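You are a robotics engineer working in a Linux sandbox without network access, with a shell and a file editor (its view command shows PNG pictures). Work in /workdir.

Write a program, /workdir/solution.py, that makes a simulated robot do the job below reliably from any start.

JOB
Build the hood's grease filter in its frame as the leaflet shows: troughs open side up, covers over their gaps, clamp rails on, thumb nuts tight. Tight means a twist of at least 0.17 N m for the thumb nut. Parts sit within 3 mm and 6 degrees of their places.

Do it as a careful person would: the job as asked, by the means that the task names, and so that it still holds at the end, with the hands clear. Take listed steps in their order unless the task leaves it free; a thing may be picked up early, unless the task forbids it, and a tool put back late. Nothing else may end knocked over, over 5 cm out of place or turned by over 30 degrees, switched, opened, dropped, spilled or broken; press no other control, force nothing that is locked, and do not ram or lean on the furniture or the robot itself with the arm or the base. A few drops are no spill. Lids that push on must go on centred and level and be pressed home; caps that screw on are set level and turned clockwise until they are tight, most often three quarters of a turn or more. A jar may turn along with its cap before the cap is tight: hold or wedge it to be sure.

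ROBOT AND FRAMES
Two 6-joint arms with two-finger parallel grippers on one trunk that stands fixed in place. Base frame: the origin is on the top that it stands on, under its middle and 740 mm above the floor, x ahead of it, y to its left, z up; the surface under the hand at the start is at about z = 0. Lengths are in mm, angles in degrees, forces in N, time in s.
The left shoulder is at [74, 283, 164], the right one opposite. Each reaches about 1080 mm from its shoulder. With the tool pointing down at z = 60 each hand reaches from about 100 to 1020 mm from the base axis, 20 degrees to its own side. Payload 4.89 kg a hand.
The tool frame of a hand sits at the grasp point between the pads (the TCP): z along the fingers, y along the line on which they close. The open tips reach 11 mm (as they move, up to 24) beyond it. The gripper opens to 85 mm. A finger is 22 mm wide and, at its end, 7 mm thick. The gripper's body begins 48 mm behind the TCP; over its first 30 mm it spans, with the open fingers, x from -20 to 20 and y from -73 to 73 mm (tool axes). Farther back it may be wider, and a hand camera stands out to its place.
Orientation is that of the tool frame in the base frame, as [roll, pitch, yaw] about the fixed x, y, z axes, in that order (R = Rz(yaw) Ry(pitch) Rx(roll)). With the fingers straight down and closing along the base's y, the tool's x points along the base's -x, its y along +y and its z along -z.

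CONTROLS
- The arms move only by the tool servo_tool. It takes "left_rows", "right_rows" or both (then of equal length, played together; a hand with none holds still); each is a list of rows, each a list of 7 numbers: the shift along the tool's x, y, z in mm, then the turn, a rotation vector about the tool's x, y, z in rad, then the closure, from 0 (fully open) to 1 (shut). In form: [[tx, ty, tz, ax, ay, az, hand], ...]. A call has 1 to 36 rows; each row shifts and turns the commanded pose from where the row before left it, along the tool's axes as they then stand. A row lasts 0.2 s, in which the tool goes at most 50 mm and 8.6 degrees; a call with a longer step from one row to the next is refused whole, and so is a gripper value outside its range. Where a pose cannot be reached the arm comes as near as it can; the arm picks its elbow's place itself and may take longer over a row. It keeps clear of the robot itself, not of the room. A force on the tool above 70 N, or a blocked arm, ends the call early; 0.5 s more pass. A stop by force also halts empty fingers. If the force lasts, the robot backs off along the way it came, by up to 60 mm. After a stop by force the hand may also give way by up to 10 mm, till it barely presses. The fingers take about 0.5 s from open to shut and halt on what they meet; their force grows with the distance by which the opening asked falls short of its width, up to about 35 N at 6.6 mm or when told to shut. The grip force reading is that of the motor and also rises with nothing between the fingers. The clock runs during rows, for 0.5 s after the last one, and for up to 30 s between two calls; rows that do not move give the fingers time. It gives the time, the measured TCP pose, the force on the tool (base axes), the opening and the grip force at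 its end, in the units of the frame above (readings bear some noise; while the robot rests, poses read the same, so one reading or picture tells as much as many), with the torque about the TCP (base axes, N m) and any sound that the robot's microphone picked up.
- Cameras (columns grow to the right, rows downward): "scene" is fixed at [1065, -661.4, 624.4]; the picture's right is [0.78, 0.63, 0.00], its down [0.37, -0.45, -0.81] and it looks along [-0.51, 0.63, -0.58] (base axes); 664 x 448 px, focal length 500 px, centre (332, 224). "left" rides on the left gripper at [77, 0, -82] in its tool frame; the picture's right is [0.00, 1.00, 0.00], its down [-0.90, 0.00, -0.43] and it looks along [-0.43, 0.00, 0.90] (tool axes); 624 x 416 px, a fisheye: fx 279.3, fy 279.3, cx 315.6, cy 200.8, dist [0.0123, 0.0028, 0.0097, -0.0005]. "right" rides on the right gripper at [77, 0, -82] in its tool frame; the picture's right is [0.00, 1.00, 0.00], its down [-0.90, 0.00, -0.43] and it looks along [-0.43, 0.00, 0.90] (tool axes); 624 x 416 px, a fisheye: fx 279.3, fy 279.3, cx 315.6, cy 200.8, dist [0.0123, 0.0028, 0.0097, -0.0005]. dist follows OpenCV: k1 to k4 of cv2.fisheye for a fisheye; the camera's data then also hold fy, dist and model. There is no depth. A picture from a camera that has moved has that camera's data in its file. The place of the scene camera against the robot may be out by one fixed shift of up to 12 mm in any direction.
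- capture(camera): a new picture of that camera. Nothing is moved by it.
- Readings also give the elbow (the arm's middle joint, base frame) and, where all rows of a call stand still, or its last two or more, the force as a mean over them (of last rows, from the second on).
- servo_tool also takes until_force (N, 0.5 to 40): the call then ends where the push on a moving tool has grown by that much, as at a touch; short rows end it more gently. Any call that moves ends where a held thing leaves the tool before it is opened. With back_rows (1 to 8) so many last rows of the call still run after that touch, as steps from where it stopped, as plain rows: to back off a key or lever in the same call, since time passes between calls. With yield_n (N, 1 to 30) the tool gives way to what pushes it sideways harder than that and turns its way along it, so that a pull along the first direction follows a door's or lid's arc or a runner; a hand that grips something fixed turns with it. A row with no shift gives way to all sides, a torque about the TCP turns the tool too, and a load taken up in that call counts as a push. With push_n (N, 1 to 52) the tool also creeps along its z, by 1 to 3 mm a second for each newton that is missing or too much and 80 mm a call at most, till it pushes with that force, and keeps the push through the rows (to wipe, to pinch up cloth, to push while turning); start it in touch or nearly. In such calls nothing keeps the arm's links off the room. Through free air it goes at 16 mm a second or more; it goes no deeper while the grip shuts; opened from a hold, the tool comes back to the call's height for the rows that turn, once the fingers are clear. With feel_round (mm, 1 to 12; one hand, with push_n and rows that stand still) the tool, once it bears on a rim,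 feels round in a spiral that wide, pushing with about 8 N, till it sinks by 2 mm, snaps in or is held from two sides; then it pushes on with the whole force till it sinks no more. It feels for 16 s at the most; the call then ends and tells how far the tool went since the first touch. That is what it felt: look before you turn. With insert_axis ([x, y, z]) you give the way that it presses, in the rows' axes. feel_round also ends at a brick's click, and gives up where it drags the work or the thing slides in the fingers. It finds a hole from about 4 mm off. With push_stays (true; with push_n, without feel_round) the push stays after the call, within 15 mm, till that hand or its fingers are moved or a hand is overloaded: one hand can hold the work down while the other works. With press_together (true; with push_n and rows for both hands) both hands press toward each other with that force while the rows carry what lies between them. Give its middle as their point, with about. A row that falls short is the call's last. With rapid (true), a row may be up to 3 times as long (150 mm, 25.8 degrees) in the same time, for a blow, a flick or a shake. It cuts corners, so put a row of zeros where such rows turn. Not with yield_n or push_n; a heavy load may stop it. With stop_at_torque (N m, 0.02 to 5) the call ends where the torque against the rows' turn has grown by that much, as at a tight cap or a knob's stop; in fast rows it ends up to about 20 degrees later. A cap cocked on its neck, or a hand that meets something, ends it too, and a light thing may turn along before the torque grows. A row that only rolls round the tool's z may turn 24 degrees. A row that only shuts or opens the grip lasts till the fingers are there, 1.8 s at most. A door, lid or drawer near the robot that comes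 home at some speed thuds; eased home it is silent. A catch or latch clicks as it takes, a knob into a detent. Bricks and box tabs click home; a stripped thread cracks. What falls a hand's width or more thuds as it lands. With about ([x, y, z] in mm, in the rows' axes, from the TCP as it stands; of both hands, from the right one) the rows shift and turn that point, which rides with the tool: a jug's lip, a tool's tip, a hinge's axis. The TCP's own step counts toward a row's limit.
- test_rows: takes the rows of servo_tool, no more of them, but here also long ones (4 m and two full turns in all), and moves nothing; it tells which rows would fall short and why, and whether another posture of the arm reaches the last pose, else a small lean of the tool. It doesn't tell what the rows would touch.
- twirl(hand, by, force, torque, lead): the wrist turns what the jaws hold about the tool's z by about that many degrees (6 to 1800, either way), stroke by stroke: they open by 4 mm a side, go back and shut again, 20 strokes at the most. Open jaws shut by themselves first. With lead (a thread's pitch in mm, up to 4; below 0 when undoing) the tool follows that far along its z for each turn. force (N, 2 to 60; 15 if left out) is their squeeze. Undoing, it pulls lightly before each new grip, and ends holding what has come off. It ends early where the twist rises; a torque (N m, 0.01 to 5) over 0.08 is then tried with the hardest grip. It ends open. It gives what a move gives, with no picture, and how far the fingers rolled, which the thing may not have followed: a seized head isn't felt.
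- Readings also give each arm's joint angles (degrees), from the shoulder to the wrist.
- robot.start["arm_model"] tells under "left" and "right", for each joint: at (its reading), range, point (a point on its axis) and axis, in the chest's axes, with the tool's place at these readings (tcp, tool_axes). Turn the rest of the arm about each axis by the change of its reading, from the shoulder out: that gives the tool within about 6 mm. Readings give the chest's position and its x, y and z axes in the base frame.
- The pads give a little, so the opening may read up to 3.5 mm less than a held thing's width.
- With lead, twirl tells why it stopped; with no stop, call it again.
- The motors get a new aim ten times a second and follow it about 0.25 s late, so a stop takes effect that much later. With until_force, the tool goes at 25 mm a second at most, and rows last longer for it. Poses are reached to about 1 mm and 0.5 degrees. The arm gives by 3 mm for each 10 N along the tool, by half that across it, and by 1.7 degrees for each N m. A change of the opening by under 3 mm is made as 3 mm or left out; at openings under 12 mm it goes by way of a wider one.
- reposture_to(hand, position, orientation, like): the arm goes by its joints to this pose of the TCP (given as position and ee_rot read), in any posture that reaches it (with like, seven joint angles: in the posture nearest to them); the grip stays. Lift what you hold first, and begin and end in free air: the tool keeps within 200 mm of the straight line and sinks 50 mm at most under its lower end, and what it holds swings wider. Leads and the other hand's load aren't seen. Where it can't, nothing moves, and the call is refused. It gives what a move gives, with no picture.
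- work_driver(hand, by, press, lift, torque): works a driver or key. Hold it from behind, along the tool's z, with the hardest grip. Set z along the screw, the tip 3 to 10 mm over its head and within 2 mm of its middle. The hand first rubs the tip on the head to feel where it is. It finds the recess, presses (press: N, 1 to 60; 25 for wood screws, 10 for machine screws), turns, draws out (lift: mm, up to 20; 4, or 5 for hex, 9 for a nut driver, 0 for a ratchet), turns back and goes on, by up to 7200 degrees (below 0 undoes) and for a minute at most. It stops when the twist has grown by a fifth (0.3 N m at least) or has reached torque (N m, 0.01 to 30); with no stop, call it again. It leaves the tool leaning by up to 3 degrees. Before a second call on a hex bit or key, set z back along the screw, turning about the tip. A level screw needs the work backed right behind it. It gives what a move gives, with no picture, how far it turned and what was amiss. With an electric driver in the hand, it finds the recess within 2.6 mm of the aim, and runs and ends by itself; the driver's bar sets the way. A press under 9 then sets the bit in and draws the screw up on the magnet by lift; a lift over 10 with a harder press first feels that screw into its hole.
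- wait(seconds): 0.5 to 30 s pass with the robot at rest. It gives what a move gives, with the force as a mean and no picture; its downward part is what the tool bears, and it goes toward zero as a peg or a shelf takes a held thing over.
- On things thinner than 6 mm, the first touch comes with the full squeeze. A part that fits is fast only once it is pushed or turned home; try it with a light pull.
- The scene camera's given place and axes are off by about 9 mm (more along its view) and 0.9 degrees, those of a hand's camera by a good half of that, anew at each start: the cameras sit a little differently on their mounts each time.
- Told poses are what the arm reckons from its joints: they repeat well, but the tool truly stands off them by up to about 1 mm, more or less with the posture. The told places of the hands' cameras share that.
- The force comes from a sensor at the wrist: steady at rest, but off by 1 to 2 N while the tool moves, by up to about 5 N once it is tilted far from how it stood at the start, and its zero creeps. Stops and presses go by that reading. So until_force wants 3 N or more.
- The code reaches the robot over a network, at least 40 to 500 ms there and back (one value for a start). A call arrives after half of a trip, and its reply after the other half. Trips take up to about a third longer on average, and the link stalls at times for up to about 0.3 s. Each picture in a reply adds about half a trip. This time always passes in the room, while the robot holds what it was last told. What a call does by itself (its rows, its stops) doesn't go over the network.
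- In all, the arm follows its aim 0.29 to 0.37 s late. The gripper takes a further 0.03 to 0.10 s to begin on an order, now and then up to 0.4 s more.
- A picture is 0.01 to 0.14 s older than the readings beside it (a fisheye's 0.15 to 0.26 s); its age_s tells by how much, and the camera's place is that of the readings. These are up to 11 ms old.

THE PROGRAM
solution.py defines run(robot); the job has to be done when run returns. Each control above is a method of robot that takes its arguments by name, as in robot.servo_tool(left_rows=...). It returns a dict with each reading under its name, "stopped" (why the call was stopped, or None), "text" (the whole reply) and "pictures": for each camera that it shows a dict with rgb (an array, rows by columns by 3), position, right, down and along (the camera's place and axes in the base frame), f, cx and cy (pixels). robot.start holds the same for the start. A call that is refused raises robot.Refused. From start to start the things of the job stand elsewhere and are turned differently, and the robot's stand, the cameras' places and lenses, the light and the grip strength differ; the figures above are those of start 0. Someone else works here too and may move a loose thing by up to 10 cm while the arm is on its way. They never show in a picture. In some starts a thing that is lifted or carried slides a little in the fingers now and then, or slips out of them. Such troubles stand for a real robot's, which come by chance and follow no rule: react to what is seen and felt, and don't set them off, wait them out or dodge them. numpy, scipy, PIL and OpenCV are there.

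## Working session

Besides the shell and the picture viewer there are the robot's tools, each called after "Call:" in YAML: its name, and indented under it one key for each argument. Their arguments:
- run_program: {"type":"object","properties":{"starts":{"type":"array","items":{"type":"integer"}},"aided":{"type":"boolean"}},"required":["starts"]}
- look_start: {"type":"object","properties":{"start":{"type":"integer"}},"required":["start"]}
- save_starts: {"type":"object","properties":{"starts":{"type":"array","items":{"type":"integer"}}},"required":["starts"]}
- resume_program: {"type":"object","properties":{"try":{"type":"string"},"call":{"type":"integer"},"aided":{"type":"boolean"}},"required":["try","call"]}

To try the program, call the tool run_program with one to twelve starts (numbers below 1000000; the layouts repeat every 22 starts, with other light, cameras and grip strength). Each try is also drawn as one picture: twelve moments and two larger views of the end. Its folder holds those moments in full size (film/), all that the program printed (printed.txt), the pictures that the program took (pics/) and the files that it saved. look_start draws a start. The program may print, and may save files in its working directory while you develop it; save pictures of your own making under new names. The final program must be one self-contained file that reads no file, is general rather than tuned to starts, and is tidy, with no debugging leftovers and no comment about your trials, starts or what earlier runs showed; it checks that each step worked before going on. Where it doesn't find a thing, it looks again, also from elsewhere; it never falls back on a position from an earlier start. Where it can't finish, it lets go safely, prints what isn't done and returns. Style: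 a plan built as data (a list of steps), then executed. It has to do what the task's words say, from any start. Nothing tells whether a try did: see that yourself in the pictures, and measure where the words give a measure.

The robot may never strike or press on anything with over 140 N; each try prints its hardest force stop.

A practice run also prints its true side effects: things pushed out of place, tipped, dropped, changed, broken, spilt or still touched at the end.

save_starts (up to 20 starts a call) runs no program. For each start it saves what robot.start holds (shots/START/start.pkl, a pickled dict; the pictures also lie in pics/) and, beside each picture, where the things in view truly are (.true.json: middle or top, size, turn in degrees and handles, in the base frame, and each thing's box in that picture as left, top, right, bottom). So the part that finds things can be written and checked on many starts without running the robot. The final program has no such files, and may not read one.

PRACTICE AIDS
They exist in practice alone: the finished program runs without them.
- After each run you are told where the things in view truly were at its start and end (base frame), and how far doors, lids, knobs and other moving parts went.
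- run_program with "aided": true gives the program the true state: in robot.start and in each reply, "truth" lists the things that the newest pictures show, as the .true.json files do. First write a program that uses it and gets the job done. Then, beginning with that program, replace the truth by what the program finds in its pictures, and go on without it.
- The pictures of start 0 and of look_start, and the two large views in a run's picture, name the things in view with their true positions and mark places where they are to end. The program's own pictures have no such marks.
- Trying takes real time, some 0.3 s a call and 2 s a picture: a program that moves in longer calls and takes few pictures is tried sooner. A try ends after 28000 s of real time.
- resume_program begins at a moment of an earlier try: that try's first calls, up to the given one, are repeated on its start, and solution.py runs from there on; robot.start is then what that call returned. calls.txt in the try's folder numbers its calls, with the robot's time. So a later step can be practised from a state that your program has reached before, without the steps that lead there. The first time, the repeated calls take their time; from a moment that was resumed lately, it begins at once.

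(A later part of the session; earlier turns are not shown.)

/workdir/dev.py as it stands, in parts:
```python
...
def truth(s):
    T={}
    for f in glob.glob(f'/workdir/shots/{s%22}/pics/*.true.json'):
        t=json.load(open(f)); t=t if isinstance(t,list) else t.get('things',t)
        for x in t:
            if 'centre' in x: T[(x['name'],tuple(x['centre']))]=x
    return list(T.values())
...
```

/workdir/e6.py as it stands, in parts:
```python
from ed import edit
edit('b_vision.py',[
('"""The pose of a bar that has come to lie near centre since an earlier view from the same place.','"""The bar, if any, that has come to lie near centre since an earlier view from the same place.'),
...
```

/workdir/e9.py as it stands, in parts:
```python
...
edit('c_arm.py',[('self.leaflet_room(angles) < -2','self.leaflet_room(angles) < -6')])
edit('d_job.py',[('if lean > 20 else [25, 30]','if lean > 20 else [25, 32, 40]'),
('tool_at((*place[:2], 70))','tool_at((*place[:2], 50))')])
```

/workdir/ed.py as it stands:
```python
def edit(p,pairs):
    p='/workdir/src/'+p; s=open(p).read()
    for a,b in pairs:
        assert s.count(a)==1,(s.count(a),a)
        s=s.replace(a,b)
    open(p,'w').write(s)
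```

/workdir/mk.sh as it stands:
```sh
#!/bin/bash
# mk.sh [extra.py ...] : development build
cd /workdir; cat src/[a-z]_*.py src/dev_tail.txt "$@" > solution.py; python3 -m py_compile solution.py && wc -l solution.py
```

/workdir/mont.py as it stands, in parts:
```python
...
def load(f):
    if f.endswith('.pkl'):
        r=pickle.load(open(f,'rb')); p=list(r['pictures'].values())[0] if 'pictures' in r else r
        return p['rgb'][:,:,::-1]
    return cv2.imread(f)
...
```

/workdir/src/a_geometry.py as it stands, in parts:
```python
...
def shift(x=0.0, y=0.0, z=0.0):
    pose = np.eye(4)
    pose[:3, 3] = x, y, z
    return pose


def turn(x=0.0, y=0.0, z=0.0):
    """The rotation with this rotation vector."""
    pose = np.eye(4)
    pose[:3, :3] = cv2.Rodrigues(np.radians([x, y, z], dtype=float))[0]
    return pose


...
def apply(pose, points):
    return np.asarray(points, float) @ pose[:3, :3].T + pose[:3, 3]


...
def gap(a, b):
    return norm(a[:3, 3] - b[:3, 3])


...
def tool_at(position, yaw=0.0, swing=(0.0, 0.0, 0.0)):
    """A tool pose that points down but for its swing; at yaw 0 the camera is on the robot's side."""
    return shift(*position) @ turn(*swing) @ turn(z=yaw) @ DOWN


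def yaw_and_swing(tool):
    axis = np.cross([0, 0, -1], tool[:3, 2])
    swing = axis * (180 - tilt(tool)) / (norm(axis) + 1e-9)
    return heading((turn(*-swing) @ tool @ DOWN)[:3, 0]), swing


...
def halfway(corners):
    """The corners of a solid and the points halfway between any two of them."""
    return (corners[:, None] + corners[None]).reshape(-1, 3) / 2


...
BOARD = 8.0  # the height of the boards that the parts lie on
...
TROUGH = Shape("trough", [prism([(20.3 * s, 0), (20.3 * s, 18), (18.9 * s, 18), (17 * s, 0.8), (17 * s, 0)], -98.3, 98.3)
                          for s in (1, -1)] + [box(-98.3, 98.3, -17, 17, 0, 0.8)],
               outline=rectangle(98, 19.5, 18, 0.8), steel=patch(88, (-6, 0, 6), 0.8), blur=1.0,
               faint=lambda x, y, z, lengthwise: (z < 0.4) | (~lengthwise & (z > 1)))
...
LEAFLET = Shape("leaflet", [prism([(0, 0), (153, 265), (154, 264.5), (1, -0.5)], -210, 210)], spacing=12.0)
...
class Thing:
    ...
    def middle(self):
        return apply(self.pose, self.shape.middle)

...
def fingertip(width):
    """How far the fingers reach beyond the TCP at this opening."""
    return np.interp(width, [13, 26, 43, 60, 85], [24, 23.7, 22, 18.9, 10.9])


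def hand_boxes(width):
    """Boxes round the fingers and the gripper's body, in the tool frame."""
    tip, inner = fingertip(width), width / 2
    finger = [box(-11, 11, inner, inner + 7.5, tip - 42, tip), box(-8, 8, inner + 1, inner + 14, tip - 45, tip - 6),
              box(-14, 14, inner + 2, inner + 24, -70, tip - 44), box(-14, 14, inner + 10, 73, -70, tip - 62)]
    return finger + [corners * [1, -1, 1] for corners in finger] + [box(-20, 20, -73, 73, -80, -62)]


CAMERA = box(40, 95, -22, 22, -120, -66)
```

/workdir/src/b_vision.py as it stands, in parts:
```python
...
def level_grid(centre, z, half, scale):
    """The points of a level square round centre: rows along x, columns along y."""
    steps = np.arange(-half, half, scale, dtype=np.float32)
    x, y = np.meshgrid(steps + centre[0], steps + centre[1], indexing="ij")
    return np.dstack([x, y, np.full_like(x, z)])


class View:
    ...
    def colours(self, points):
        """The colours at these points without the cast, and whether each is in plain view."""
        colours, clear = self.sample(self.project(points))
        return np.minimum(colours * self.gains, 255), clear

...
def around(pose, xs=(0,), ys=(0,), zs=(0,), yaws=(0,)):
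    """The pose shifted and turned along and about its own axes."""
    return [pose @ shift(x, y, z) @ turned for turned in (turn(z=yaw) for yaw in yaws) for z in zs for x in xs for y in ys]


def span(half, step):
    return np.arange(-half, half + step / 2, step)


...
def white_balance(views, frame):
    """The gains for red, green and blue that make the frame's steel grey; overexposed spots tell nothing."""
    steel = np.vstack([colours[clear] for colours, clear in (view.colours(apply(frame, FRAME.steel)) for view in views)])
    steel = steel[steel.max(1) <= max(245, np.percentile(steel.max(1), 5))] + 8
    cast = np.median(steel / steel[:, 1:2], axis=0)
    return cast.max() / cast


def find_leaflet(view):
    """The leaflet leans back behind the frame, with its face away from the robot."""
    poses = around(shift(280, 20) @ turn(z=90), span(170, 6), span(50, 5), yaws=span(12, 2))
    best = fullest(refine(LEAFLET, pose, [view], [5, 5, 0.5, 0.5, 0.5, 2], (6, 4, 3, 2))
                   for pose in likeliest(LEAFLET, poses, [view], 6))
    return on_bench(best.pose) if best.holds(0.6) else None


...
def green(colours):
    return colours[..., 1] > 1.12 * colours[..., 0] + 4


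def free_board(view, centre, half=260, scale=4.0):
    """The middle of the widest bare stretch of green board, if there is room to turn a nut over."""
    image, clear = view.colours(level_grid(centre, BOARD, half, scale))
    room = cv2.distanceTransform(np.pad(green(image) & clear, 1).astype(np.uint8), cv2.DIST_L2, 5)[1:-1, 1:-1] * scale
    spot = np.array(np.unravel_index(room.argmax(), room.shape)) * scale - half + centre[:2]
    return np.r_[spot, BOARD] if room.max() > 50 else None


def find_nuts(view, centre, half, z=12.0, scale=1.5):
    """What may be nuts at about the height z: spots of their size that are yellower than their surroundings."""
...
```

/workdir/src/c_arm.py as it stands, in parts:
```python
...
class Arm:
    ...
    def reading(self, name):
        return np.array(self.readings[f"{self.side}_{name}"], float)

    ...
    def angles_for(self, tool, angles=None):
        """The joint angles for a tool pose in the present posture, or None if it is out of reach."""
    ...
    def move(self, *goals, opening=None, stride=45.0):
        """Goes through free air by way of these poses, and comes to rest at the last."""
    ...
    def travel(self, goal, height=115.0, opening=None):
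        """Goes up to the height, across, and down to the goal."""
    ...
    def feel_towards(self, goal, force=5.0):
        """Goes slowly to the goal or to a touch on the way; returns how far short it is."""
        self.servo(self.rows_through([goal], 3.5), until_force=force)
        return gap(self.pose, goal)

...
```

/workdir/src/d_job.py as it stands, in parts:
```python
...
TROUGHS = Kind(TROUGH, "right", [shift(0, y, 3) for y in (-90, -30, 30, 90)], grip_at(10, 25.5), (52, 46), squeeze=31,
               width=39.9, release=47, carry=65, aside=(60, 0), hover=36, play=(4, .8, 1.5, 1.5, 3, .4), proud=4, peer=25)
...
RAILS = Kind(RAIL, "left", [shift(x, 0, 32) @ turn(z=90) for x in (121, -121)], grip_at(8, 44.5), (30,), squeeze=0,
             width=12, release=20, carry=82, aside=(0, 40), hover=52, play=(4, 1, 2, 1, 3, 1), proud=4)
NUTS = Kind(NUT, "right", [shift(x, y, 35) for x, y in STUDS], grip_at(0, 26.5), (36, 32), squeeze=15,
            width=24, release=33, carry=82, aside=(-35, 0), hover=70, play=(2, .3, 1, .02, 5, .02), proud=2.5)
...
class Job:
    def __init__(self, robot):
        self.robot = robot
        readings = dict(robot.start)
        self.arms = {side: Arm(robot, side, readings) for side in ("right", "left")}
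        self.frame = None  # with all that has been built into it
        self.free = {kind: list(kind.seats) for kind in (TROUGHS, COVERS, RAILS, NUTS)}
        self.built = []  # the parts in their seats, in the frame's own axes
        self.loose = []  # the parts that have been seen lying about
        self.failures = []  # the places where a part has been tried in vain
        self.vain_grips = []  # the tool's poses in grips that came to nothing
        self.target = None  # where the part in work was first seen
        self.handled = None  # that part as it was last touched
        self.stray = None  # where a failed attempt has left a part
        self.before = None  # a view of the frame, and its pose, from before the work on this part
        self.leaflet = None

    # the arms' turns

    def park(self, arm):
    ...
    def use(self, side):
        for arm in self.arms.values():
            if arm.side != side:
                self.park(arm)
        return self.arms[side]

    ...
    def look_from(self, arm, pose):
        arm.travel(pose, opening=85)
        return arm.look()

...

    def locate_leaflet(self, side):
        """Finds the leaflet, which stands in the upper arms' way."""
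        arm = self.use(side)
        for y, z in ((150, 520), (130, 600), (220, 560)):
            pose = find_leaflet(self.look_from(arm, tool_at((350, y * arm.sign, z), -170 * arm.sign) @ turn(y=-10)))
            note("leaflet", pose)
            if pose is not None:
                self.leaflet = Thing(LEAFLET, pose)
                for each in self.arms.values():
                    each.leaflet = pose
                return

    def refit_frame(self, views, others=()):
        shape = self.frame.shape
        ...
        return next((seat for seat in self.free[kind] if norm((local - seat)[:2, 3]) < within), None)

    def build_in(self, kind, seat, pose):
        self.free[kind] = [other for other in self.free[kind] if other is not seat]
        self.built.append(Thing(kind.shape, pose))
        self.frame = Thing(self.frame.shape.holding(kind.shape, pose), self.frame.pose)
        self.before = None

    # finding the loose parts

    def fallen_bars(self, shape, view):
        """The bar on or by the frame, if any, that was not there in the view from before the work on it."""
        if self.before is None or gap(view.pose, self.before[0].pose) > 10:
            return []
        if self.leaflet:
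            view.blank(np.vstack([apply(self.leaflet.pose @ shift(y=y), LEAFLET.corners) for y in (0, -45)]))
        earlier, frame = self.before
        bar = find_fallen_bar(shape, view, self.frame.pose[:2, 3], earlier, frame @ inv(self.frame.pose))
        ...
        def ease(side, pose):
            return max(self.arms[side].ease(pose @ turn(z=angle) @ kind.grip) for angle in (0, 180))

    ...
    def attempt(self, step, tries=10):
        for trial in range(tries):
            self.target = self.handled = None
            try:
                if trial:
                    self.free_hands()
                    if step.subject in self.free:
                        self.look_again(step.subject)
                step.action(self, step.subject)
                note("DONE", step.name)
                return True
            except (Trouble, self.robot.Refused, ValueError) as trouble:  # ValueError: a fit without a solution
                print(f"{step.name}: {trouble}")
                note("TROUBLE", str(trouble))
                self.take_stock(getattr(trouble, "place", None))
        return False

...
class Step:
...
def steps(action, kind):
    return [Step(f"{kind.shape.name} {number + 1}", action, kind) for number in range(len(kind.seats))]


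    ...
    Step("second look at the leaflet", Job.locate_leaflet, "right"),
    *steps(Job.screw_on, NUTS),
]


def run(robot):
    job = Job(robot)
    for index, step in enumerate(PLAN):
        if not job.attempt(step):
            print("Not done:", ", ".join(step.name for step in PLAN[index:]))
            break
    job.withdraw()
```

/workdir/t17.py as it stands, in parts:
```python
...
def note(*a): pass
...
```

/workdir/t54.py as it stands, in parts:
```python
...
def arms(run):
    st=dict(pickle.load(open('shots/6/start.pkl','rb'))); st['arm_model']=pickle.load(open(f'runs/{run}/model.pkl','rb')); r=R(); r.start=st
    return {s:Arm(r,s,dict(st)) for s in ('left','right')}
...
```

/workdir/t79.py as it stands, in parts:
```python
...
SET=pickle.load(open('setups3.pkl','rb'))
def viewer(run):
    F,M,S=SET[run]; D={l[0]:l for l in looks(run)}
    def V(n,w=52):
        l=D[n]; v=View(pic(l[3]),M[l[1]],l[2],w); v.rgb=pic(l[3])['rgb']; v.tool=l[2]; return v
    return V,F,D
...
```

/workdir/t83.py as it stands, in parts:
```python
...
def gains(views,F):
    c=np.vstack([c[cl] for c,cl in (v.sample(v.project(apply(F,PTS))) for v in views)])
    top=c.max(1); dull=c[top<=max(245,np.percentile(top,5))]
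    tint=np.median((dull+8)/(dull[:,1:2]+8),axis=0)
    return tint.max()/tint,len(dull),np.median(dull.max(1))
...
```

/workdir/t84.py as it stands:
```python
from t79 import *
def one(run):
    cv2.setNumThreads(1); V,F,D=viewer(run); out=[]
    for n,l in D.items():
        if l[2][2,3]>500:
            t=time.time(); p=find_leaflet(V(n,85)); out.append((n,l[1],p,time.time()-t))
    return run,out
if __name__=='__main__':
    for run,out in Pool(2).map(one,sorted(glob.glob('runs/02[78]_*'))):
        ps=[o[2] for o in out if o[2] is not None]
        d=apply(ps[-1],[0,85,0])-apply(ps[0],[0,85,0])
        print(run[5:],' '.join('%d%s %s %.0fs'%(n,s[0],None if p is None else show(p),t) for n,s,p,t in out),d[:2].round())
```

View /workdir/runs/028_start4405/film/11_1059s.png

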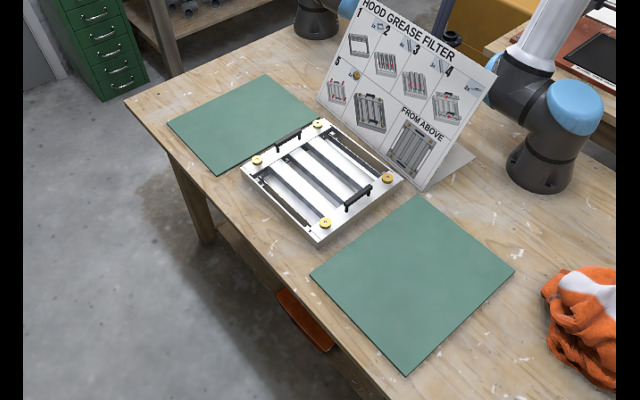

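```bash
cd /workdir; python3 - <<'E'
from ed import edit
edit('b_vision.py',[
('''around(shift(280, 20) @ turn(z=90), span(170, 6), span(50, 5), yaws=span(12, 2))''','''around(shift(300, 20) @ turn(z=90), span(170, 6), span(70, 5), yaws=span(20, 2))'''),
])
edit('d_job.py',[
('''        self.leaflet = None

''','''        self.leaflet = None
        self.leaflet_home = None  # the leaflet as it was first seen

'''),
('''    def locate_leaflet(self, side):
        """Finds the leaflet, which stands in the upper arms' way."""
        arm = self.use(side)
        for y, z in ((150, 520), (130, 600), (220, 560)):
            pose = find_leaflet(self.look_from(arm, tool_at((350, y * arm.sign, z), -170 * arm.sign) @ turn(y=-10)))
            note("leaflet", pose)
            if pose is not None:
                self.leaflet = Thing(LEAFLET, pose)
                for each in self.arms.values():
                    each.leaflet = pose
                return

''',''),
('''    # finding the loose parts
''','''    # the leaflet, which stands in the upper arms' way

    def locate_leaflet(self, side):
        """Looks for the leaflet; returns whether it was seen."""
        arm = self.use(side)
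        for y, z in ((150, 520), (130, 600), (220, 560)):
            pose = find_leaflet(self.look_from(arm, tool_at((350, y * arm.sign, z), -170 * arm.sign) @ turn(y=-10)))
            note("leaflet", pose)
            if pose is not None:
                self.leaflet = Thing(LEAFLET, pose)
                self.leaflet_home = self.leaflet_home or self.leaflet
                for each in self.arms.values():
                    each.leaflet = pose
                return True
        return False

    def leaflet_push(self):
        """The best push low on the leaflet's face: the side of the arm, and the tool's poses at its start and end."""
        def stroke(x, yaw):
            spot = shift(x, 29, 70)
            way = np.clip((inv(self.leaflet.pose @ spot) @ self.leaflet_home.pose @ spot)[1, 3], 0, 45)
            tool = turn(x=20) @ tool_at((0, 0, fingertip(0)), yaw)
            return [self.leaflet.pose @ spot @ shift(y=y) @ tool for y in (-15, way)]

        def merit(choice):
            side, x, tools = choice
            return min(15, *map(self.arms[side].ease, tools)) + 0.3 * gap(*tools) - 0.03 * abs(x)

        side, _, tools = max(((side, x, stroke(x, yaw)) for side in self.arms for x in span(120, 40)
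                              for yaw in (45, 90, 135)), key=merit)
        return side, tools

    def put_leaflet_back(self, side):
        """Slides the leaflet back if the upper arms have brushed it forward."""
        for _ in range(2):
            if not self.locate_leaflet(side) or (self.leaflet.middle - self.leaflet_home.middle)[0] < 25:
                return
            side, (start, end) = self.leaflet_push()
            arm = self.use(side)
            arm.travel(start, height=220, opening=0)
            short = arm.feel_towards(end, force=12)
            note("pushed", side, start, end, short, arm.reading("wrist_force"))
            arm.move(start, shift(z=120) @ start, stride=20)

    # finding the loose parts
'''),
('''    *steps(Job.screw_on, NUTS),
''','''    *steps(Job.screw_on, NUTS),
    Step("leaflet back in its place", Job.put_leaflet_back, "right"),
'''),
])
E
python3 chk.py; python3 t84.py | cut -c1-150; cat > t85.py <<'E'
from t79 import *
class Rb:
    def __init__(s): s.start=pickle.load(open('shots/0/start.pkl','rb'))
job=Job(Rb())
for a in job.arms.values():
    ang=a.angles_for(tool_at((350,150*a.sign,520),-170*a.sign)@turn(y=-10)) if a.side=='right' else a.angles_for(tool_at((280,280,600)))
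    full=a.reading('joint angles'); full[a.moving]=ang; a.readings[a.side+'_joint angles']=full
for home,now in (((286,77,95),(317,75,86)),((273,116,89),(308,104,81)),((272,-64,88),(308,-60,97)),((255,-18,91),(290,-10,97)),((270,0,90),(325,0,90)),((300,120,100),(340,110,88)),((255,120,85),(305,110,74)),((255,-70,95),(300,-60,107))):
    P_=lambda p:shift(p[0],p[1])@turn(z=p[2])
    job.leaflet_home,job.leaflet=Thing(LEAFLET,P_(home)),Thing(LEAFLET,P_(now))
    for a in job.arms.values(): a.leaflet=job.leaflet.pose
    t=time.time(); side,(s,e)=job.leaflet_push(); a=job.arms[side]
    pts=np.vstack([halfway(c) for c in hand_boxes(0)+[CAMERA]])
    d=lambda T:apply(inv(job.leaflet.pose@turn(x=60))@T,pts)[:,2]
    loc=inv(job.leaflet.pose)@s
    print(home,now,side,s[:3,3].round(),e[:3,3].round(),'yaw %.0f'%yaw_and_swing(s)[0],yaw_and_swing(s)[1].round(),'x %.0f'%loc[0,3],'ease %.0f %.0f'%(a.ease(s),a.ease(e)),'up',a.ease(shift(z=125)@s).round(),'face gap %.1f'%d(s).min(),'lowest %.0f'%apply(s,pts)[:,2].min(),a.angles_for(e).round(),'%.1fs'%(time.time()-t))
E
python3 t85.py
```

```text
undefined {}
attrs set()
unused ['run']
long []
(286, 77, 95) (317, 75, 86) right [314. 115.  93.] [262. 119.  93.] yaw 176 [ 1. 20.  0.] x 40 ease 25 19 up 25.0 face gap 15.8 lowest 66 [  49.   23.  101.  111.   74. -129.] 0.2s
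(273, 116, 89) (308, 104, 81) right [302. 105.  93.] [252. 113.  93.] yaw 171 [ 3. 20.  0.] x 0 ease 25 19 up 25.0 face gap 15.8 lowest 66 [  49.   21.  104.  114.   73. -124.] 0.2s
(272, -64, 88) (308, -60, 97) right [ 307. -100.   93.] [ 250. -107.   93.] yaw -173 [-2. 20.  0.] x -40 ease 25 15 up 25.0 face gap 15.8 lowest 66 [  31.   -1.  128.  109.   82. -157.] 0.2s
(255, -18, 91) (290, -10, 97) right [289. -50.  93.] [235. -57.  93.] yaw -173 [-2. 20.  0.] x -40 ease 25 17 up 25.0 face gap 15.8 lowest 66 [  38.    4.  124.  110.   80. -150.] 0.2s
(270, 0, 90) (325, 0, 90) right [319.   0.  93.] [259.   0.  93.] yaw 180 [ 0. 20.  0.] x 0 ease 25 12 up 25.0 face gap 15.8 lowest 66 [  41.   11.  116.  112.   77. -141.] 0.2s
(300, 120, 100) (340, 110, 88) right [334. 110.  93.] [280. 112.  93.] yaw 178 [ 1. 20.  0.] x -0 ease 25 16 up 25.0 face gap 15.8 lowest 66 [  48.   23.  100.  109.   75. -132.] 0.2s
(255, 120, 85) (305, 110, 74) right [288.  73.  93.] [233.  89.  93.] yaw 164 [ 6. 19.  0.] x -40 ease 24 14 up 24.0 face gap 15.8 lowest 66 [  48.   16.  111.  118.   72. -117.] 0.2s
(255, -70, 95) (300, -60, 107) right [283. -23.  93.] [233. -39.  93.] yaw -163 [-6. 19.  0.] x 40 ease 25 19 up 25.0 face gap 15.8 lowest 66 [  42.    7.  120.  109.   82. -157.] 0.2smultiprocessing.pool.RemoteTraceback: 
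"""
Traceback (most recent call last):
  File "/workdir/t84.py", line 6, in one
    t=time.time(); p=find_leaflet(V(n,85)); out.append((n,l[1],p,time.time()-t))
                     ~~~~~~~~~~~~^^^^^^^^^
  File "sol", line 561, in find_leaflet
  File "sol", line 458, in likeliest
  File "sol", line 458, in <genexpr>
cv2.error: OpenCV(4.12.0) /io/opencv/modules/imgproc/src/imgwarp.cpp:1713: error: (-215:Assertion failed) dst.cols < SHRT_MAX && dst.rows < SHRT_MAX && src.cols < SHRT_MAX && src.rows < SHRT_MAX in function 'remap'

"""

The above exception was the direct cause of the following exception:

Traceback (most recent call last):
  File "/workdir/t84.py", line 9, in <module>
    for run,out in Pool(2).map(one,sorted(glob.glob('runs/02[78]_*'))):
                   ~~~~~~~~~~~^^^^^^^^^^^^^^^^^^^^^^^^^^^^^^^^^^^^^^^^
cv2.error: OpenCV(4.12.0) /io/opencv/modules/imgproc/src/imgwarp.cpp:1713: error: (-215:Assertion failed) dst.cols < SHRT_MAX && dst.rows < SHRT_MAX && src.cols < SHRT_MAX && src.rows < SHRT_MAX in function 'remap'
```

```bash
cd /workdir; grep -n "def find_leaflet" -A 8 src/b_vision.py; python3 - <<'E'
from ed import edit
edit('b_vision.py',[
('''def find_leaflet(view):
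    """The leaflet leans back behind the frame, with its face away from the robot."""
    poses = around(shift(300, 20) @ turn(z=90), span(170, 6), span(70, 5), yaws=span(20, 2))''',
'''def find_leaflet(view, earlier=None):
    """The leaflet leans back behind the frame with its face away from the robot, or has slid forward from earlier."""
    near = shift(280, 20) @ turn(z=90) if earlier is None else shift(15) @ earlier
    poses = around(near, span(170, 6), span(50, 5), yaws=span(14, 2))'''),
])
edit('d_job.py',[
('''            pose = find_leaflet(self.look_from(arm, tool_at((350, y * arm.sign, z), -170 * arm.sign) @ turn(y=-10)))
''','''            view = self.look_from(arm, tool_at((350, y * arm.sign, z), -170 * arm.sign) @ turn(y=-10))
            pose = find_leaflet(view, arm.leaflet)
'''),
('''            except (Trouble, self.robot.Refused, ValueError) as trouble:  # ValueError: a fit without a solution''',
 '''            except (Trouble, self.robot.Refused, ValueError, cv2.error) as trouble:  # the last two: a fit has failed'''),
])
E
sed -i 's/p=find_leaflet(V(n,85));/p=find_leaflet(V(n,85),out[-1][2] if out else None);/' t84.py; sed -i "s/glob.glob('runs\/02\[78\]_\*')/glob.glob('runs\/02[178]_*')/" t84.py; python3 chk.py; python3 t84.py | cut -c1-150
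```

```text
289:def find_leaflet(view):
290-    """The leaflet leans back behind the frame, with its face away from the robot."""
291-    poses = around(shift(300, 20) @ turn(z=90), span(170, 6), span(70, 5), yaws=span(20, 2))
292-    best = fullest(refine(LEAFLET, pose, [view], [5, 5, 0.5, 0.5, 0.5, 2], (6, 4, 3, 2))
293-                   for pose in likeliest(LEAFLET, poses, [view], 6))
294-    return on_bench(best.pose) if best.holds(0.6) else None
295-
296-
297-def grey(colours):
undefined {}
attrs set()
unused ['run']
long []
021_start2201 11l (285.1 -18.4 0.0 yaw 83.5 tilt 0.0) 1s 342r (287.3 -18.0 0.0 yaw 81.9 tilt 0.0) 1s [3. 3.]
021_start2202 11l (298.8 -41.8 0.0 yaw 95.2 tilt 0.0) 1s 305r (296.0 -43.2 0.0 yaw 94.0 tilt 0.0) 1s [-3.  0.]
021_start2204 11l (278.6 -25.8 0.0 yaw 85.0 tilt 0.0) 1s 317r (278.3 -24.9 0.0 yaw 83.7 tilt 0.0) 1s [-0.  3.]
021_start2207 14l (269.4 72.8 0.0 yaw 89.5 tilt 0.0) 1s 307r (288.9 70.1 0.0 yaw 83.7 tilt 0.0) 1s [20.  6.]
021_start2209 11l (283.8 -7.2 0.0 yaw 91.5 tilt 0.0) 1s 308r (282.3 -9.4 0.0 yaw 89.6 tilt 0.0) 1s [-2.  1.]
021_start2211 12l (305.6 51.8 0.0 yaw 85.8 tilt 0.0) 1s 279r (306.5 51.1 0.0 yaw 84.9 tilt 0.0) 1s [1. 1.]
021_start2213 11l (299.0 -1.4 0.0 yaw 93.9 tilt 0.0) 1s 320r (301.0 -1.5 0.0 yaw 92.6 tilt 0.0) 1s [2. 2.]
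021_start2214 11l (281.2 -20.9 0.0 yaw 92.3 tilt 0.0) 1s 307r (282.7 -21.8 0.0 yaw 91.4 tilt 0.0) 1s [1. 0.]
021_start2216 11l (269.3 -13.1 0.0 yaw 92.8 tilt 0.0) 1s 302r (270.2 -15.4 0.0 yaw 91.3 tilt 0.0) 1s [ 1. -0.]
021_start2217 12l (276.0 -18.3 0.0 yaw 89.5 tilt 0.0) 1s 302r (276.7 -17.5 0.0 yaw 88.3 tilt 0.0) 1s [1. 3.]
021_start2220 14l (286.3 34.4 0.0 yaw 100.0 tilt 0.0) 1s 339r (299.0 25.1 0.0 yaw 96.4 tilt 0.0) 1s [12. -4.]
021_start2221 11l (272.6 -63.8 0.0 yaw 87.4 tilt 0.0) 1s 299r (296.4 -60.0 0.0 yaw 92.1 tilt 0.0) 1s [24. -3.]
027_start3300 11l (277.7 58.5 0.0 yaw 83.7 tilt 0.0) 1s 282r (281.2 57.2 0.0 yaw 81.6 tilt 0.0) 1s [4. 2.]
027_start3303 11l (275.5 68.4 0.0 yaw 91.2 tilt 0.0) 1s 306r (304.3 62.9 0.0 yaw 84.3 tilt 0.0) 1s [29.  5.]
027_start3305 11l (286.9 75.7 0.0 yaw 95.4 tilt 0.0) 1s 352r (316.8 75.6 0.0 yaw 86.2 tilt 0.0) 1s [30. 13.]
027_start3306 11l (271.1 45.0 0.0 yaw 90.5 tilt 0.0) 1s 312r (284.7 31.9 0.0 yaw 87.2 tilt 0.0) 1s [14. -8.]
027_start3307 11l (271.3 72.8 0.0 yaw 90.4 tilt 0.0) 1s 300r (288.6 69.3 0.0 yaw 84.0 tilt 0.0) 1s [18.  6.]
027_start3308 14l (272.7 115.6 0.0 yaw 88.6 tilt 0.0) 1s 285r (308.6 110.8 0.0 yaw 81.8 tilt 0.0) 1s [37.  5.]
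027_start3310 11l (283.7 -15.3 0.0 yaw 91.8 tilt 0.0) 1s 365r (282.3 -17.4 0.0 yaw 90.7 tilt 0.0) 1s [-1. -0.]
027_start3312 11l (281.9 85.1 0.0 yaw 92.8 tilt 0.0) 1s 303r (304.4 84.1 0.0 yaw 85.8 tilt 0.0) 1s [23.  9.]
027_start3315 11l (281.7 27.7 0.0 yaw 85.2 tilt 0.0) 1s 300r (285.7 17.9 0.0 yaw 83.4 tilt 0.0) 1s [ 4. -7.]
027_start3316 11l (268.7 -15.2 0.0 yaw 93.0 tilt 0.0) 1s 302r (269.4 -15.4 0.0 yaw 91.2 tilt 0.0) 1s [1. 3.]
027_start3318 11l (255.2 -17.9 0.0 yaw 91.2 tilt 0.0) 1s 316r (283.0 -9.6 0.0 yaw 97.1 tilt 0.0) 1s [28. -0.]
027_start3319 13l (273.3 44.6 0.0 yaw 89.6 tilt 0.0) 1s 306r (288.0 38.5 0.0 yaw 85.3 tilt 0.0) 1s [15.  0.]
028_start4401 11l (287.9 -16.2 0.0 yaw 83.3 tilt 0.0) 1s 309r (288.3 -16.5 0.0 yaw 82.3 tilt 0.0) 1s [1. 1.]
028_start4402 11l (297.4 -43.0 0.0 yaw 95.1 tilt 0.0) 1s 316r (296.7 -43.7 0.0 yaw 93.8 tilt 0.0) 1s [-1.  1.]
028_start4404 14l (275.4 -26.3 0.0 yaw 84.0 tilt 0.0) 1s 308r (279.7 -24.4 0.0 yaw 83.9 tilt 0.0) 1s [4. 2.]
028_start4405 11l (286.1 76.8 0.0 yaw 95.3 tilt 0.0) 1s 278r (314.3 74.0 0.0 yaw 85.8 tilt 0.0) 1s [28. 11.]
028_start4408 11l (273.2 115.7 0.0 yaw 89.1 tilt 0.0) 1s 278r (307.8 104.0 0.0 yaw 80.8 tilt 0.0) 1s [36.  1.]
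028_start4409 11l (283.1 -8.8 0.0 yaw 91.4 tilt 0.0) 1s [0. 0.]
028_start4411 11l (306.0 52.5 0.0 yaw 86.1 tilt 0.0) 1s 285r (306.8 51.4 0.0 yaw 84.7 tilt 0.0) 1s [1. 1.]
028_start4413 11l (299.2 -1.1 0.0 yaw 93.9 tilt 0.0) 1s 302r (300.2 -0.4 0.0 yaw 92.6 tilt 0.0) 1s [1. 3.]
028_start4414 12l (279.2 -21.0 0.0 yaw 92.5 tilt 0.0) 1s 300r (280.0 -21.2 0.0 yaw 91.0 tilt 0.0) 1s [1. 2.]
028_start4417 11l (276.4 -17.3 0.0 yaw 89.7 tilt 0.0) 1s 368r (275.8 -18.6 0.0 yaw 88.6 tilt 0.0) 1s [-1.  0.]
028_start4420 11l (285.4 32.8 0.0 yaw 100.0 tilt 0.0) 1s 332r (299.6 22.9 0.0 yaw 96.1 tilt 0.0) 1s [13. -4.]
028_start4421 11l (272.5 -64.0 0.0 yaw 87.7 tilt 0.0) 1s 302r (294.2 -61.4 0.0 yaw 92.4 tilt 0.0) 1s [22. -4.]
```

```bash
cd /workdir; cat > t86.py <<'E'
from t79 import *
def balanced(run):
    V,F,D=viewer(run); S=SET[run][2]
    G={side:white_balance([V(n,85) for n in S[side][0]],S[side][1]) for side in S}
    def W(n,w=52):
        v=V(n,w); v.gains=G[D[n][1]]; return v
    return V,W,F,D,G
def one(run):
    cv2.setNumThreads(1); V,W,F,D,G=balanced(run); out=[]
    nuts=[np.array(t['centre'],float) for t in truth(int(run.split('start')[1])) if t['name']=='thumb nut']
    n=[n for n,l in D.items() if l[1]=='right' and norm(l[2][:3,3]-[510,-300,300])<5][0]
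    m=[n for n,l in D.items() if l[1]=='right' and norm(l[2][:3,3]-[600,0,280])<5][:1]
    s=run[5:]+' '+str(G['right'].round(2))+str(G['right'].dtype)
    for k in [n]+m:
      for f in (V,W):
        v=f(k,85); c=np.r_[np.clip(v.pose[0,3]+60,420,520),v.pose[1,3]]
        found=[t for t in find_nuts(v,c,360) if 100<t.middle[0]<740]
        true=[t for t in found if any(norm((t.middle-q)[:2])<25 for q in nuts)]
        false=[t for t in found if t not in true and t.sure>0.7 and t.middle[0]>300]
        s+=' | %s f%d'%(' '.join('%.2f'%t.sure for t in true),len(false))
    g=[]
    for f in (V,W):
        v=f(n,85); c,cl=v.colours(level_grid((500,-320),BOARD,200,4)); b=free_board(v,(500,-320),200)
        g.append('%.2f'%(green(c)&cl).mean())
    return s+' green '+' '.join(g)
if __name__=='__main__':
    for s in Pool(2).map(one,sorted(glob.glob('runs/02[178]_*'))): print(s)
E
python3 t86.py
```

```text
021_start2201 [1.07 1.03 1.  ]float32 | 0.89 0.96 0.90 0.99 f0 | 0.87 1.00 0.85 0.99 f0 | 1.00 0.93 f0 | 1.00 0.89 f0 green 0.27 0.26
021_start2202 [1.   1.01 1.  ]float32 | 0.88 1.00 0.97 0.92 f0 | 0.88 1.00 0.97 0.92 f0 | 0.92 1.00 f0 | 0.92 1.00 f0 green 0.24 0.26
021_start2204 [1.01 1.01 1.  ]float32 | 1.00 1.00 1.00 f0 | 1.00 1.00 1.00 f0 | 1.00 0.94 f0 | 1.00 0.94 f0 green 0.26 0.26
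021_start2207 [1.   1.   1.01]float32 | 1.00 1.00 0.98 1.00 f0 | 1.00 1.00 0.98 1.00 f0 | 1.00 1.00 1.00 f0 | 1.00 1.00 1.00 f0 green 0.25 0.25
021_start2209 [1.01 1.   1.03]float32 | 0.94 0.97 0.93 f0 | 0.95 0.98 0.94 f0 | 1.00 0.92 1.00 f0 | 1.00 0.92 1.00 f0 green 0.25 0.25
021_start2211 [1.   1.01 1.04]float32 | 0.78 0.60 0.95 f0 | 0.78 0.59 0.95 f0 | 1.00 0.97 f0 | 1.00 0.98 f0 green 0.19 0.20
021_start2213 [1.   1.   1.03]float32 | 0.98 0.93 1.00 1.00 f0 | 0.99 0.94 1.00 1.00 f0 | 0.99 1.00 1.00 f0 | 1.00 1.00 1.00 f0 green 0.23 0.24
021_start2214 [1.   1.02 1.02]float32 | 1.00 1.00 0.83 f0 | 1.00 1.00 0.83 f0 | 0.98 0.91 f0 | 0.98 0.90 f0 green 0.25 0.26
021_start2216 [1.   1.04 1.08]float32 | 0.88 0.88 1.00 0.91 f0 | 0.84 0.84 1.00 0.88 f0 | 0.98 0.89 0.98 f0 | 0.99 0.90 0.99 f0 green 0.16 0.25
021_start2217 [1.   1.01 1.02]float32 | 0.68 1.00 1.00 1.00 f0 | 0.69 1.00 1.00 1.00 f0 | 1.00 1.00 f0 | 1.00 1.00 f0 green 0.24 0.24
021_start2220 [1.   1.01 1.02]float32 | 0.95 1.00 1.00 1.00 f0 | 0.96 1.00 1.00 1.00 f0 | 0.81 0.97 f0 | 0.82 0.97 f0 green 0.29 0.30
021_start2221 [1.02 1.01 1.  ]float32 | 1.00 0.96 0.95 1.00 f0 | 1.00 0.96 0.95 1.00 f0 | 0.91 0.97 0.99 f0 | 0.91 0.97 0.99 f0 green 0.27 0.26
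027_start3300 [1.01 1.   1.02]float32 | 1.00 0.96 0.82 1.00 f0 | 1.00 0.97 0.83 1.00 f0 | 1.00 0.98 f0 | 1.00 0.98 f0 green 0.26 0.26
027_start3303 [1.05 1.02 1.  ]float32 | 0.97 1.00 0.97 0.96 f0 | 0.96 1.00 0.96 0.96 f0 | 0.89 0.89 f0 | 0.88 0.87 f0 green 0.28 0.27
027_start3305 [1.   1.03 1.1 ]float32 | 0.84 0.61 0.97 1.00 f0 | 0.86 0.64 0.99 1.00 f0 | 1.00 1.00 1.00 f0 | 1.00 1.00 1.00 f0 green 0.12 0.17
027_start3306 [1.   1.   1.04]float32 | 1.00 0.95 1.00 1.00 f0 | 1.00 0.96 1.00 1.00 f0 | 1.00 1.00 1.00 f0 | 1.00 1.00 1.00 f0 green 0.28 0.28
027_start3307 [1.03 1.02 1.  ]float32 | 1.00 1.00 1.00 1.00 f0 | 1.00 1.00 1.00 1.00 f0 | 1.00 1.00 1.00 f0 | 1.00 1.00 1.00 f0 green 0.27 0.26
027_start3308 [1.01 1.   1.  ]float32 | 1.00 0.99 0.91 f0 | 1.00 0.99 0.91 f0 | 0.94 0.91 1.00 1.00 f0 | 0.94 0.91 1.00 1.00 f0 green 0.19 0.19
027_start3310 [1.   1.01 1.04]float32 | 0.81 0.92 1.00 1.00 f0 | 0.82 0.92 1.00 1.00 f0 | 1.00 0.95 f0 | 1.00 0.95 f0 green 0.21 0.24
027_start3312 [1.04 1.01 1.  ]float32 | 1.00 0.98 0.74 1.00 f0 | 1.00 0.97 0.73 1.00 f0 | 0.88 1.00 f0 | 0.88 1.00 f0 green 0.31 0.30
027_start3315 [1.   1.03 1.06]float32 | 1.00 0.92 0.84 0.84 f0 | 1.00 0.91 0.80 0.81 f0 | 0.90 f0 | 0.91 f0 green 0.18 0.25
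027_start3316 [1.01 1.   1.03]float32 | 1.00 0.96 1.00 1.00 f0 | 1.00 0.97 1.00 1.00 f0 | 1.00 0.90 0.97 f0 | 1.00 0.90 0.97 f0 green 0.25 0.24
027_start3318 [1.   1.01 1.06]float32 | 0.93 1.00 0.96 1.00 f0 | 0.94 1.00 0.98 1.00 f0 | 0.89 0.93 1.00 f0 | 0.90 0.93 1.00 f0 green 0.30 0.32
027_start3319 [1.   1.01 1.02]float32 | 1.00 1.00 1.00 0.81 f0 | 1.00 1.00 1.00 0.81 f0 | 1.00 1.00 f0 | 1.00 1.00 f0 green 0.24 0.25
028_start4401 [1.01 1.01 1.  ]float32 | 0.96 1.00 1.00 0.99 f0 | 0.96 1.00 1.00 0.99 f0 | 1.00 0.98 f0 | 1.00 0.98 f0 green 0.27 0.26
028_start4402 [1.01 1.   1.  ]float32 | 0.92 1.00 1.00 0.95 f0 | 0.92 1.00 1.00 0.95 f0 | 0.93 1.00 f0 | 0.94 1.00 f0 green 0.27 0.26
028_start4404 [1.13 1.04 1.  ]float32 | 1.00 0.99 0.99 0.99 f0 | 0.99 0.93 1.00 0.96 f0 | 1.00 0.98 f0 | 1.00 0.98 f0 green 0.29 0.26
028_start4405 [1.05 1.05 1.  ]float32 | 0.99 0.62 1.00 f0 | 0.98 0.61 1.00 f0 | 0.72 0.93 1.00 1.00 f0 | 0.70 0.92 1.00 1.00 f0 green 0.20 0.20
028_start4408 [1.03 1.01 1.  ]float32 | 1.00 1.00 0.95 f0 | 1.00 1.00 0.95 f0 | 0.97 0.97 1.00 1.00 f0 | 0.97 0.97 1.00 1.00 f0 green 0.20 0.19
028_start4409 [1.   1.15 1.31]float32 | 0.96 0.94 0.93 f0 | 0.90 0.81 0.82 f0 green 0.00 0.24
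028_start4411 [1.   1.03 1.04]float32 | 0.81 0.67 1.00 f0 | 0.82 0.63 1.00 f0 | 0.84 0.93 f0 | 0.83 0.94 f0 green 0.17 0.19
028_start4413 [1.   1.   1.03]float32 | 0.96 0.94 1.00 0.97 f0 | 0.97 0.95 1.00 0.98 f0 | 0.97 1.00 1.00 1.00 f0 | 0.98 1.00 1.00 1.00 f0 green 0.27 0.26
028_start4414 [1.04 1.01 1.  ]float32 | 1.00 1.00 0.89 f0 | 1.00 1.00 0.89 f0 | 0.86 0.83 f0 | 0.84 0.84 f0 green 0.27 0.27
028_start4417 [1.04 1.   1.02]float32 | 1.00 1.00 1.00 1.00 f0 | 1.00 1.00 1.00 1.00 f0 | 1.00 1.00 f0 | 1.00 1.00 f0 green 0.28 0.25
028_start4420 [1.06 1.02 1.  ]float32 | 0.76 0.96 0.82 0.93 f0 | 0.75 1.00 0.79 0.90 f0 | 0.83 0.91 f0 | 0.83 0.89 f0 green 0.31 0.29
028_start4421 [1.07 1.04 1.  ]float32 | 0.95 0.80 0.90 1.00 f0 | 0.97 0.77 0.85 0.98 f0 | 0.85 0.92 0.96 f0 | 0.82 0.90 0.92 f0 green 0.28 0.27
```

```bash
cd /workdir; cat > t87.py <<'E'
from t79 import *
def one(run):
    cv2.setNumThreads(1); V,F,D=viewer(run); S=SET[run][2]; out=[]
    for side in S:
        v=V(S[side][0][1],85); im=v.rgb.astype(np.float32); g=im.mean(2); m=v.clear>0
        hp=abs(cv2.filter2D(g,-1,np.array([[1,-2,1],[-2,4,-2],[1,-2,1]],np.float32)))/6/0.6745
        gr=np.hypot(cv2.Sobel(g,-1,1,0),cv2.Sobel(g,-1,0,1)); gb=cv2.GaussianBlur(g,(0,0),2); g2=np.hypot(cv2.Sobel(gb,-1,1,0),cv2.Sobel(gb,-1,0,1))
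        sat=np.log((im.max(2)+8)/(im.min(2)+8))
        out.append((run[9:]+side[0],np.median(g[m]),(g[m]>250).mean(),np.median(hp[m&(g<240)]),np.percentile(gr[m],99)/np.percentile(g2[m],99),np.percentile(sat[m],90),np.percentile(g[m],5)))
    return out
if __name__=='__main__':
    R_=sum(Pool(2).map(one,list(SET)),[]); A=np.array([r[1:] for r in R_])
    for i,name in enumerate(('lum','clipped','noise','sharp','sat','dark')):
        o=np.argsort(A[:,i]); print(name,np.percentile(A[:,i],[5,50,95]).round(2),'low',[(R_[k][0],round(float(A[k,i]),2)) for k in o[:3]],'high',[(R_[k][0],round(float(A[k,i]),2)) for k in o[-3:]])
E
python3 t87.py; python3 - <<'E'
import cv2,numpy as np
ims=[cv2.imread('/workdir/runs/028_start4409/pics/%s.png'%n) for n in ('000_left','000_right','003_left')]
import glob
f=sorted(glob.glob('/workdir/runs/028_start4409/pics/*_right.png'))
ims+=[cv2.imread(x) for x in (f[1],f[2],f[6])]
cv2.imwrite('/workdir/view/a.png',np.vstack([np.hstack(ims[:3]),np.hstack(ims[3:])]))
E
```

```text
lum [139.93 159.83 186.02] low [('start2213r', 114.0), ('start3318r', 125.33), ('start2202r', 128.67)] high [('start1107r', 198.33), ('start4409l', 200.67), ('start1108r', 202.67)]
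clipped [0.   0.02 0.08] low [('start122r', 0.0), ('start115l', 0.0), ('start131l', 0.0)] high [('start1108r', 0.17), ('start1113l', 0.18), ('start4409l', 0.18)]
noise [0.41 0.66 1.15] low [('start1120l', 0.33), ('start4404r', 0.41), ('start2209l', 0.41)] high [('start118r', 1.24), ('start94r', 1.32), ('start1108r', 1.4)]
sharp [2.09 2.59 3.04] low [('start1108l', 1.95), ('start1120l', 1.99), ('start1101l', 2.0)] high [('start3303r', 3.13), ('start1108r', 3.15), ('start3310l', 3.15)]
sat [0.24 0.33 0.43] low [('start1106l', 0.19), ('start3319l', 0.21), ('start1141l', 0.21)] high [('start1115l', 0.46), ('start3305r', 0.48), ('start4409r', 0.61)]
dark [ 76.    91.   109.33] low [('start2213r', 64.33), ('start3305r', 67.0), ('start3318r', 67.33)] high [('start1108r', 117.67), ('start1107r', 119.67), ('start4409l', 123.0)][ WARN:0@0.029] global loadsave.cpp:275 findDecoder imread_('/workdir/runs/028_start4409/pics/003_left.png'): can't open/read file: check file path/integrity
Traceback (most recent call last):
  File "<stdin>", line 6, in <module>
ValueError: all the input arrays must have same number of dimensions, but the array at index 0 has 3 dimension(s) and the array at index 2 has 1 dimension(s)
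```

View /workdir/view/a.png

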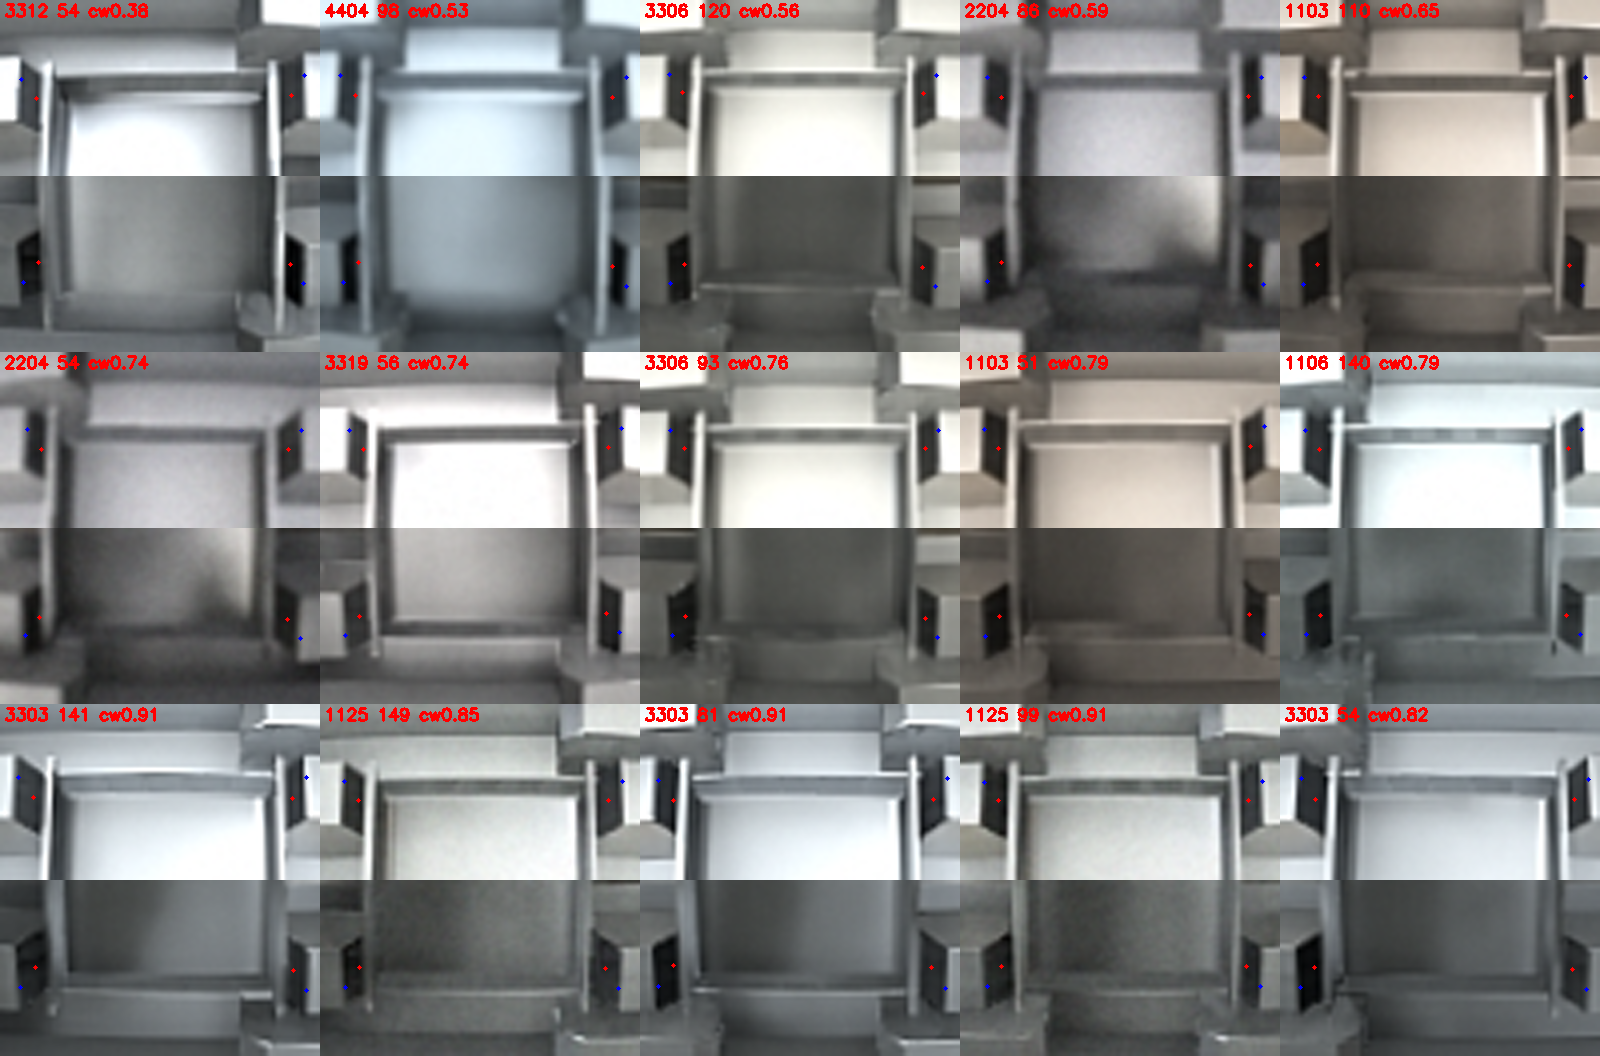

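```bash
cd /workdir; cat > x_ledge.py <<'E'

_set_in = Job.set_in
_DONE = set()
def _catch(self, arm, kind, seat, rest):
    global RETRIES
    n = len(self.built)
    if kind is TROUGHS and n in (1, 2) and n not in _DONE and self.arms["right"].gains.max() < 1.25:
        _DONE.add(n); keep = RETRIES
        RETRIES = [(2.4 if n == 1 else -2.4, 0)]; note("INJECT", RETRIES)
        try: _set_in(self, arm, replace(kind, proud=12), seat, rest)
        finally: RETRIES = keep
    else: _set_in(self, arm, kind, seat, rest)
Job.set_in = _catch
_seated = fit_seated_bar
def fit_seated_bar(shape, seat, views, others=()):
    fit = _seated(shape, seat, views, others)
    if shape is TROUGH and len(_STATE["job"].built) in (0, 3):
        note("forced doubt", fit); fit.crosswise = min(fit.crosswise, 0.7)
    return fit
_attempt = Job.attempt
def _skip(self, step, tries=10):
    if step.subject in (RAILS, NUTS) and self.arms["right"].gains.max() < 1.25: return True
    return _attempt(self, step, tries)
Job.attempt = _skip
E
./mk.sh x_ledge.py
```

```text
1831 solution.py
```

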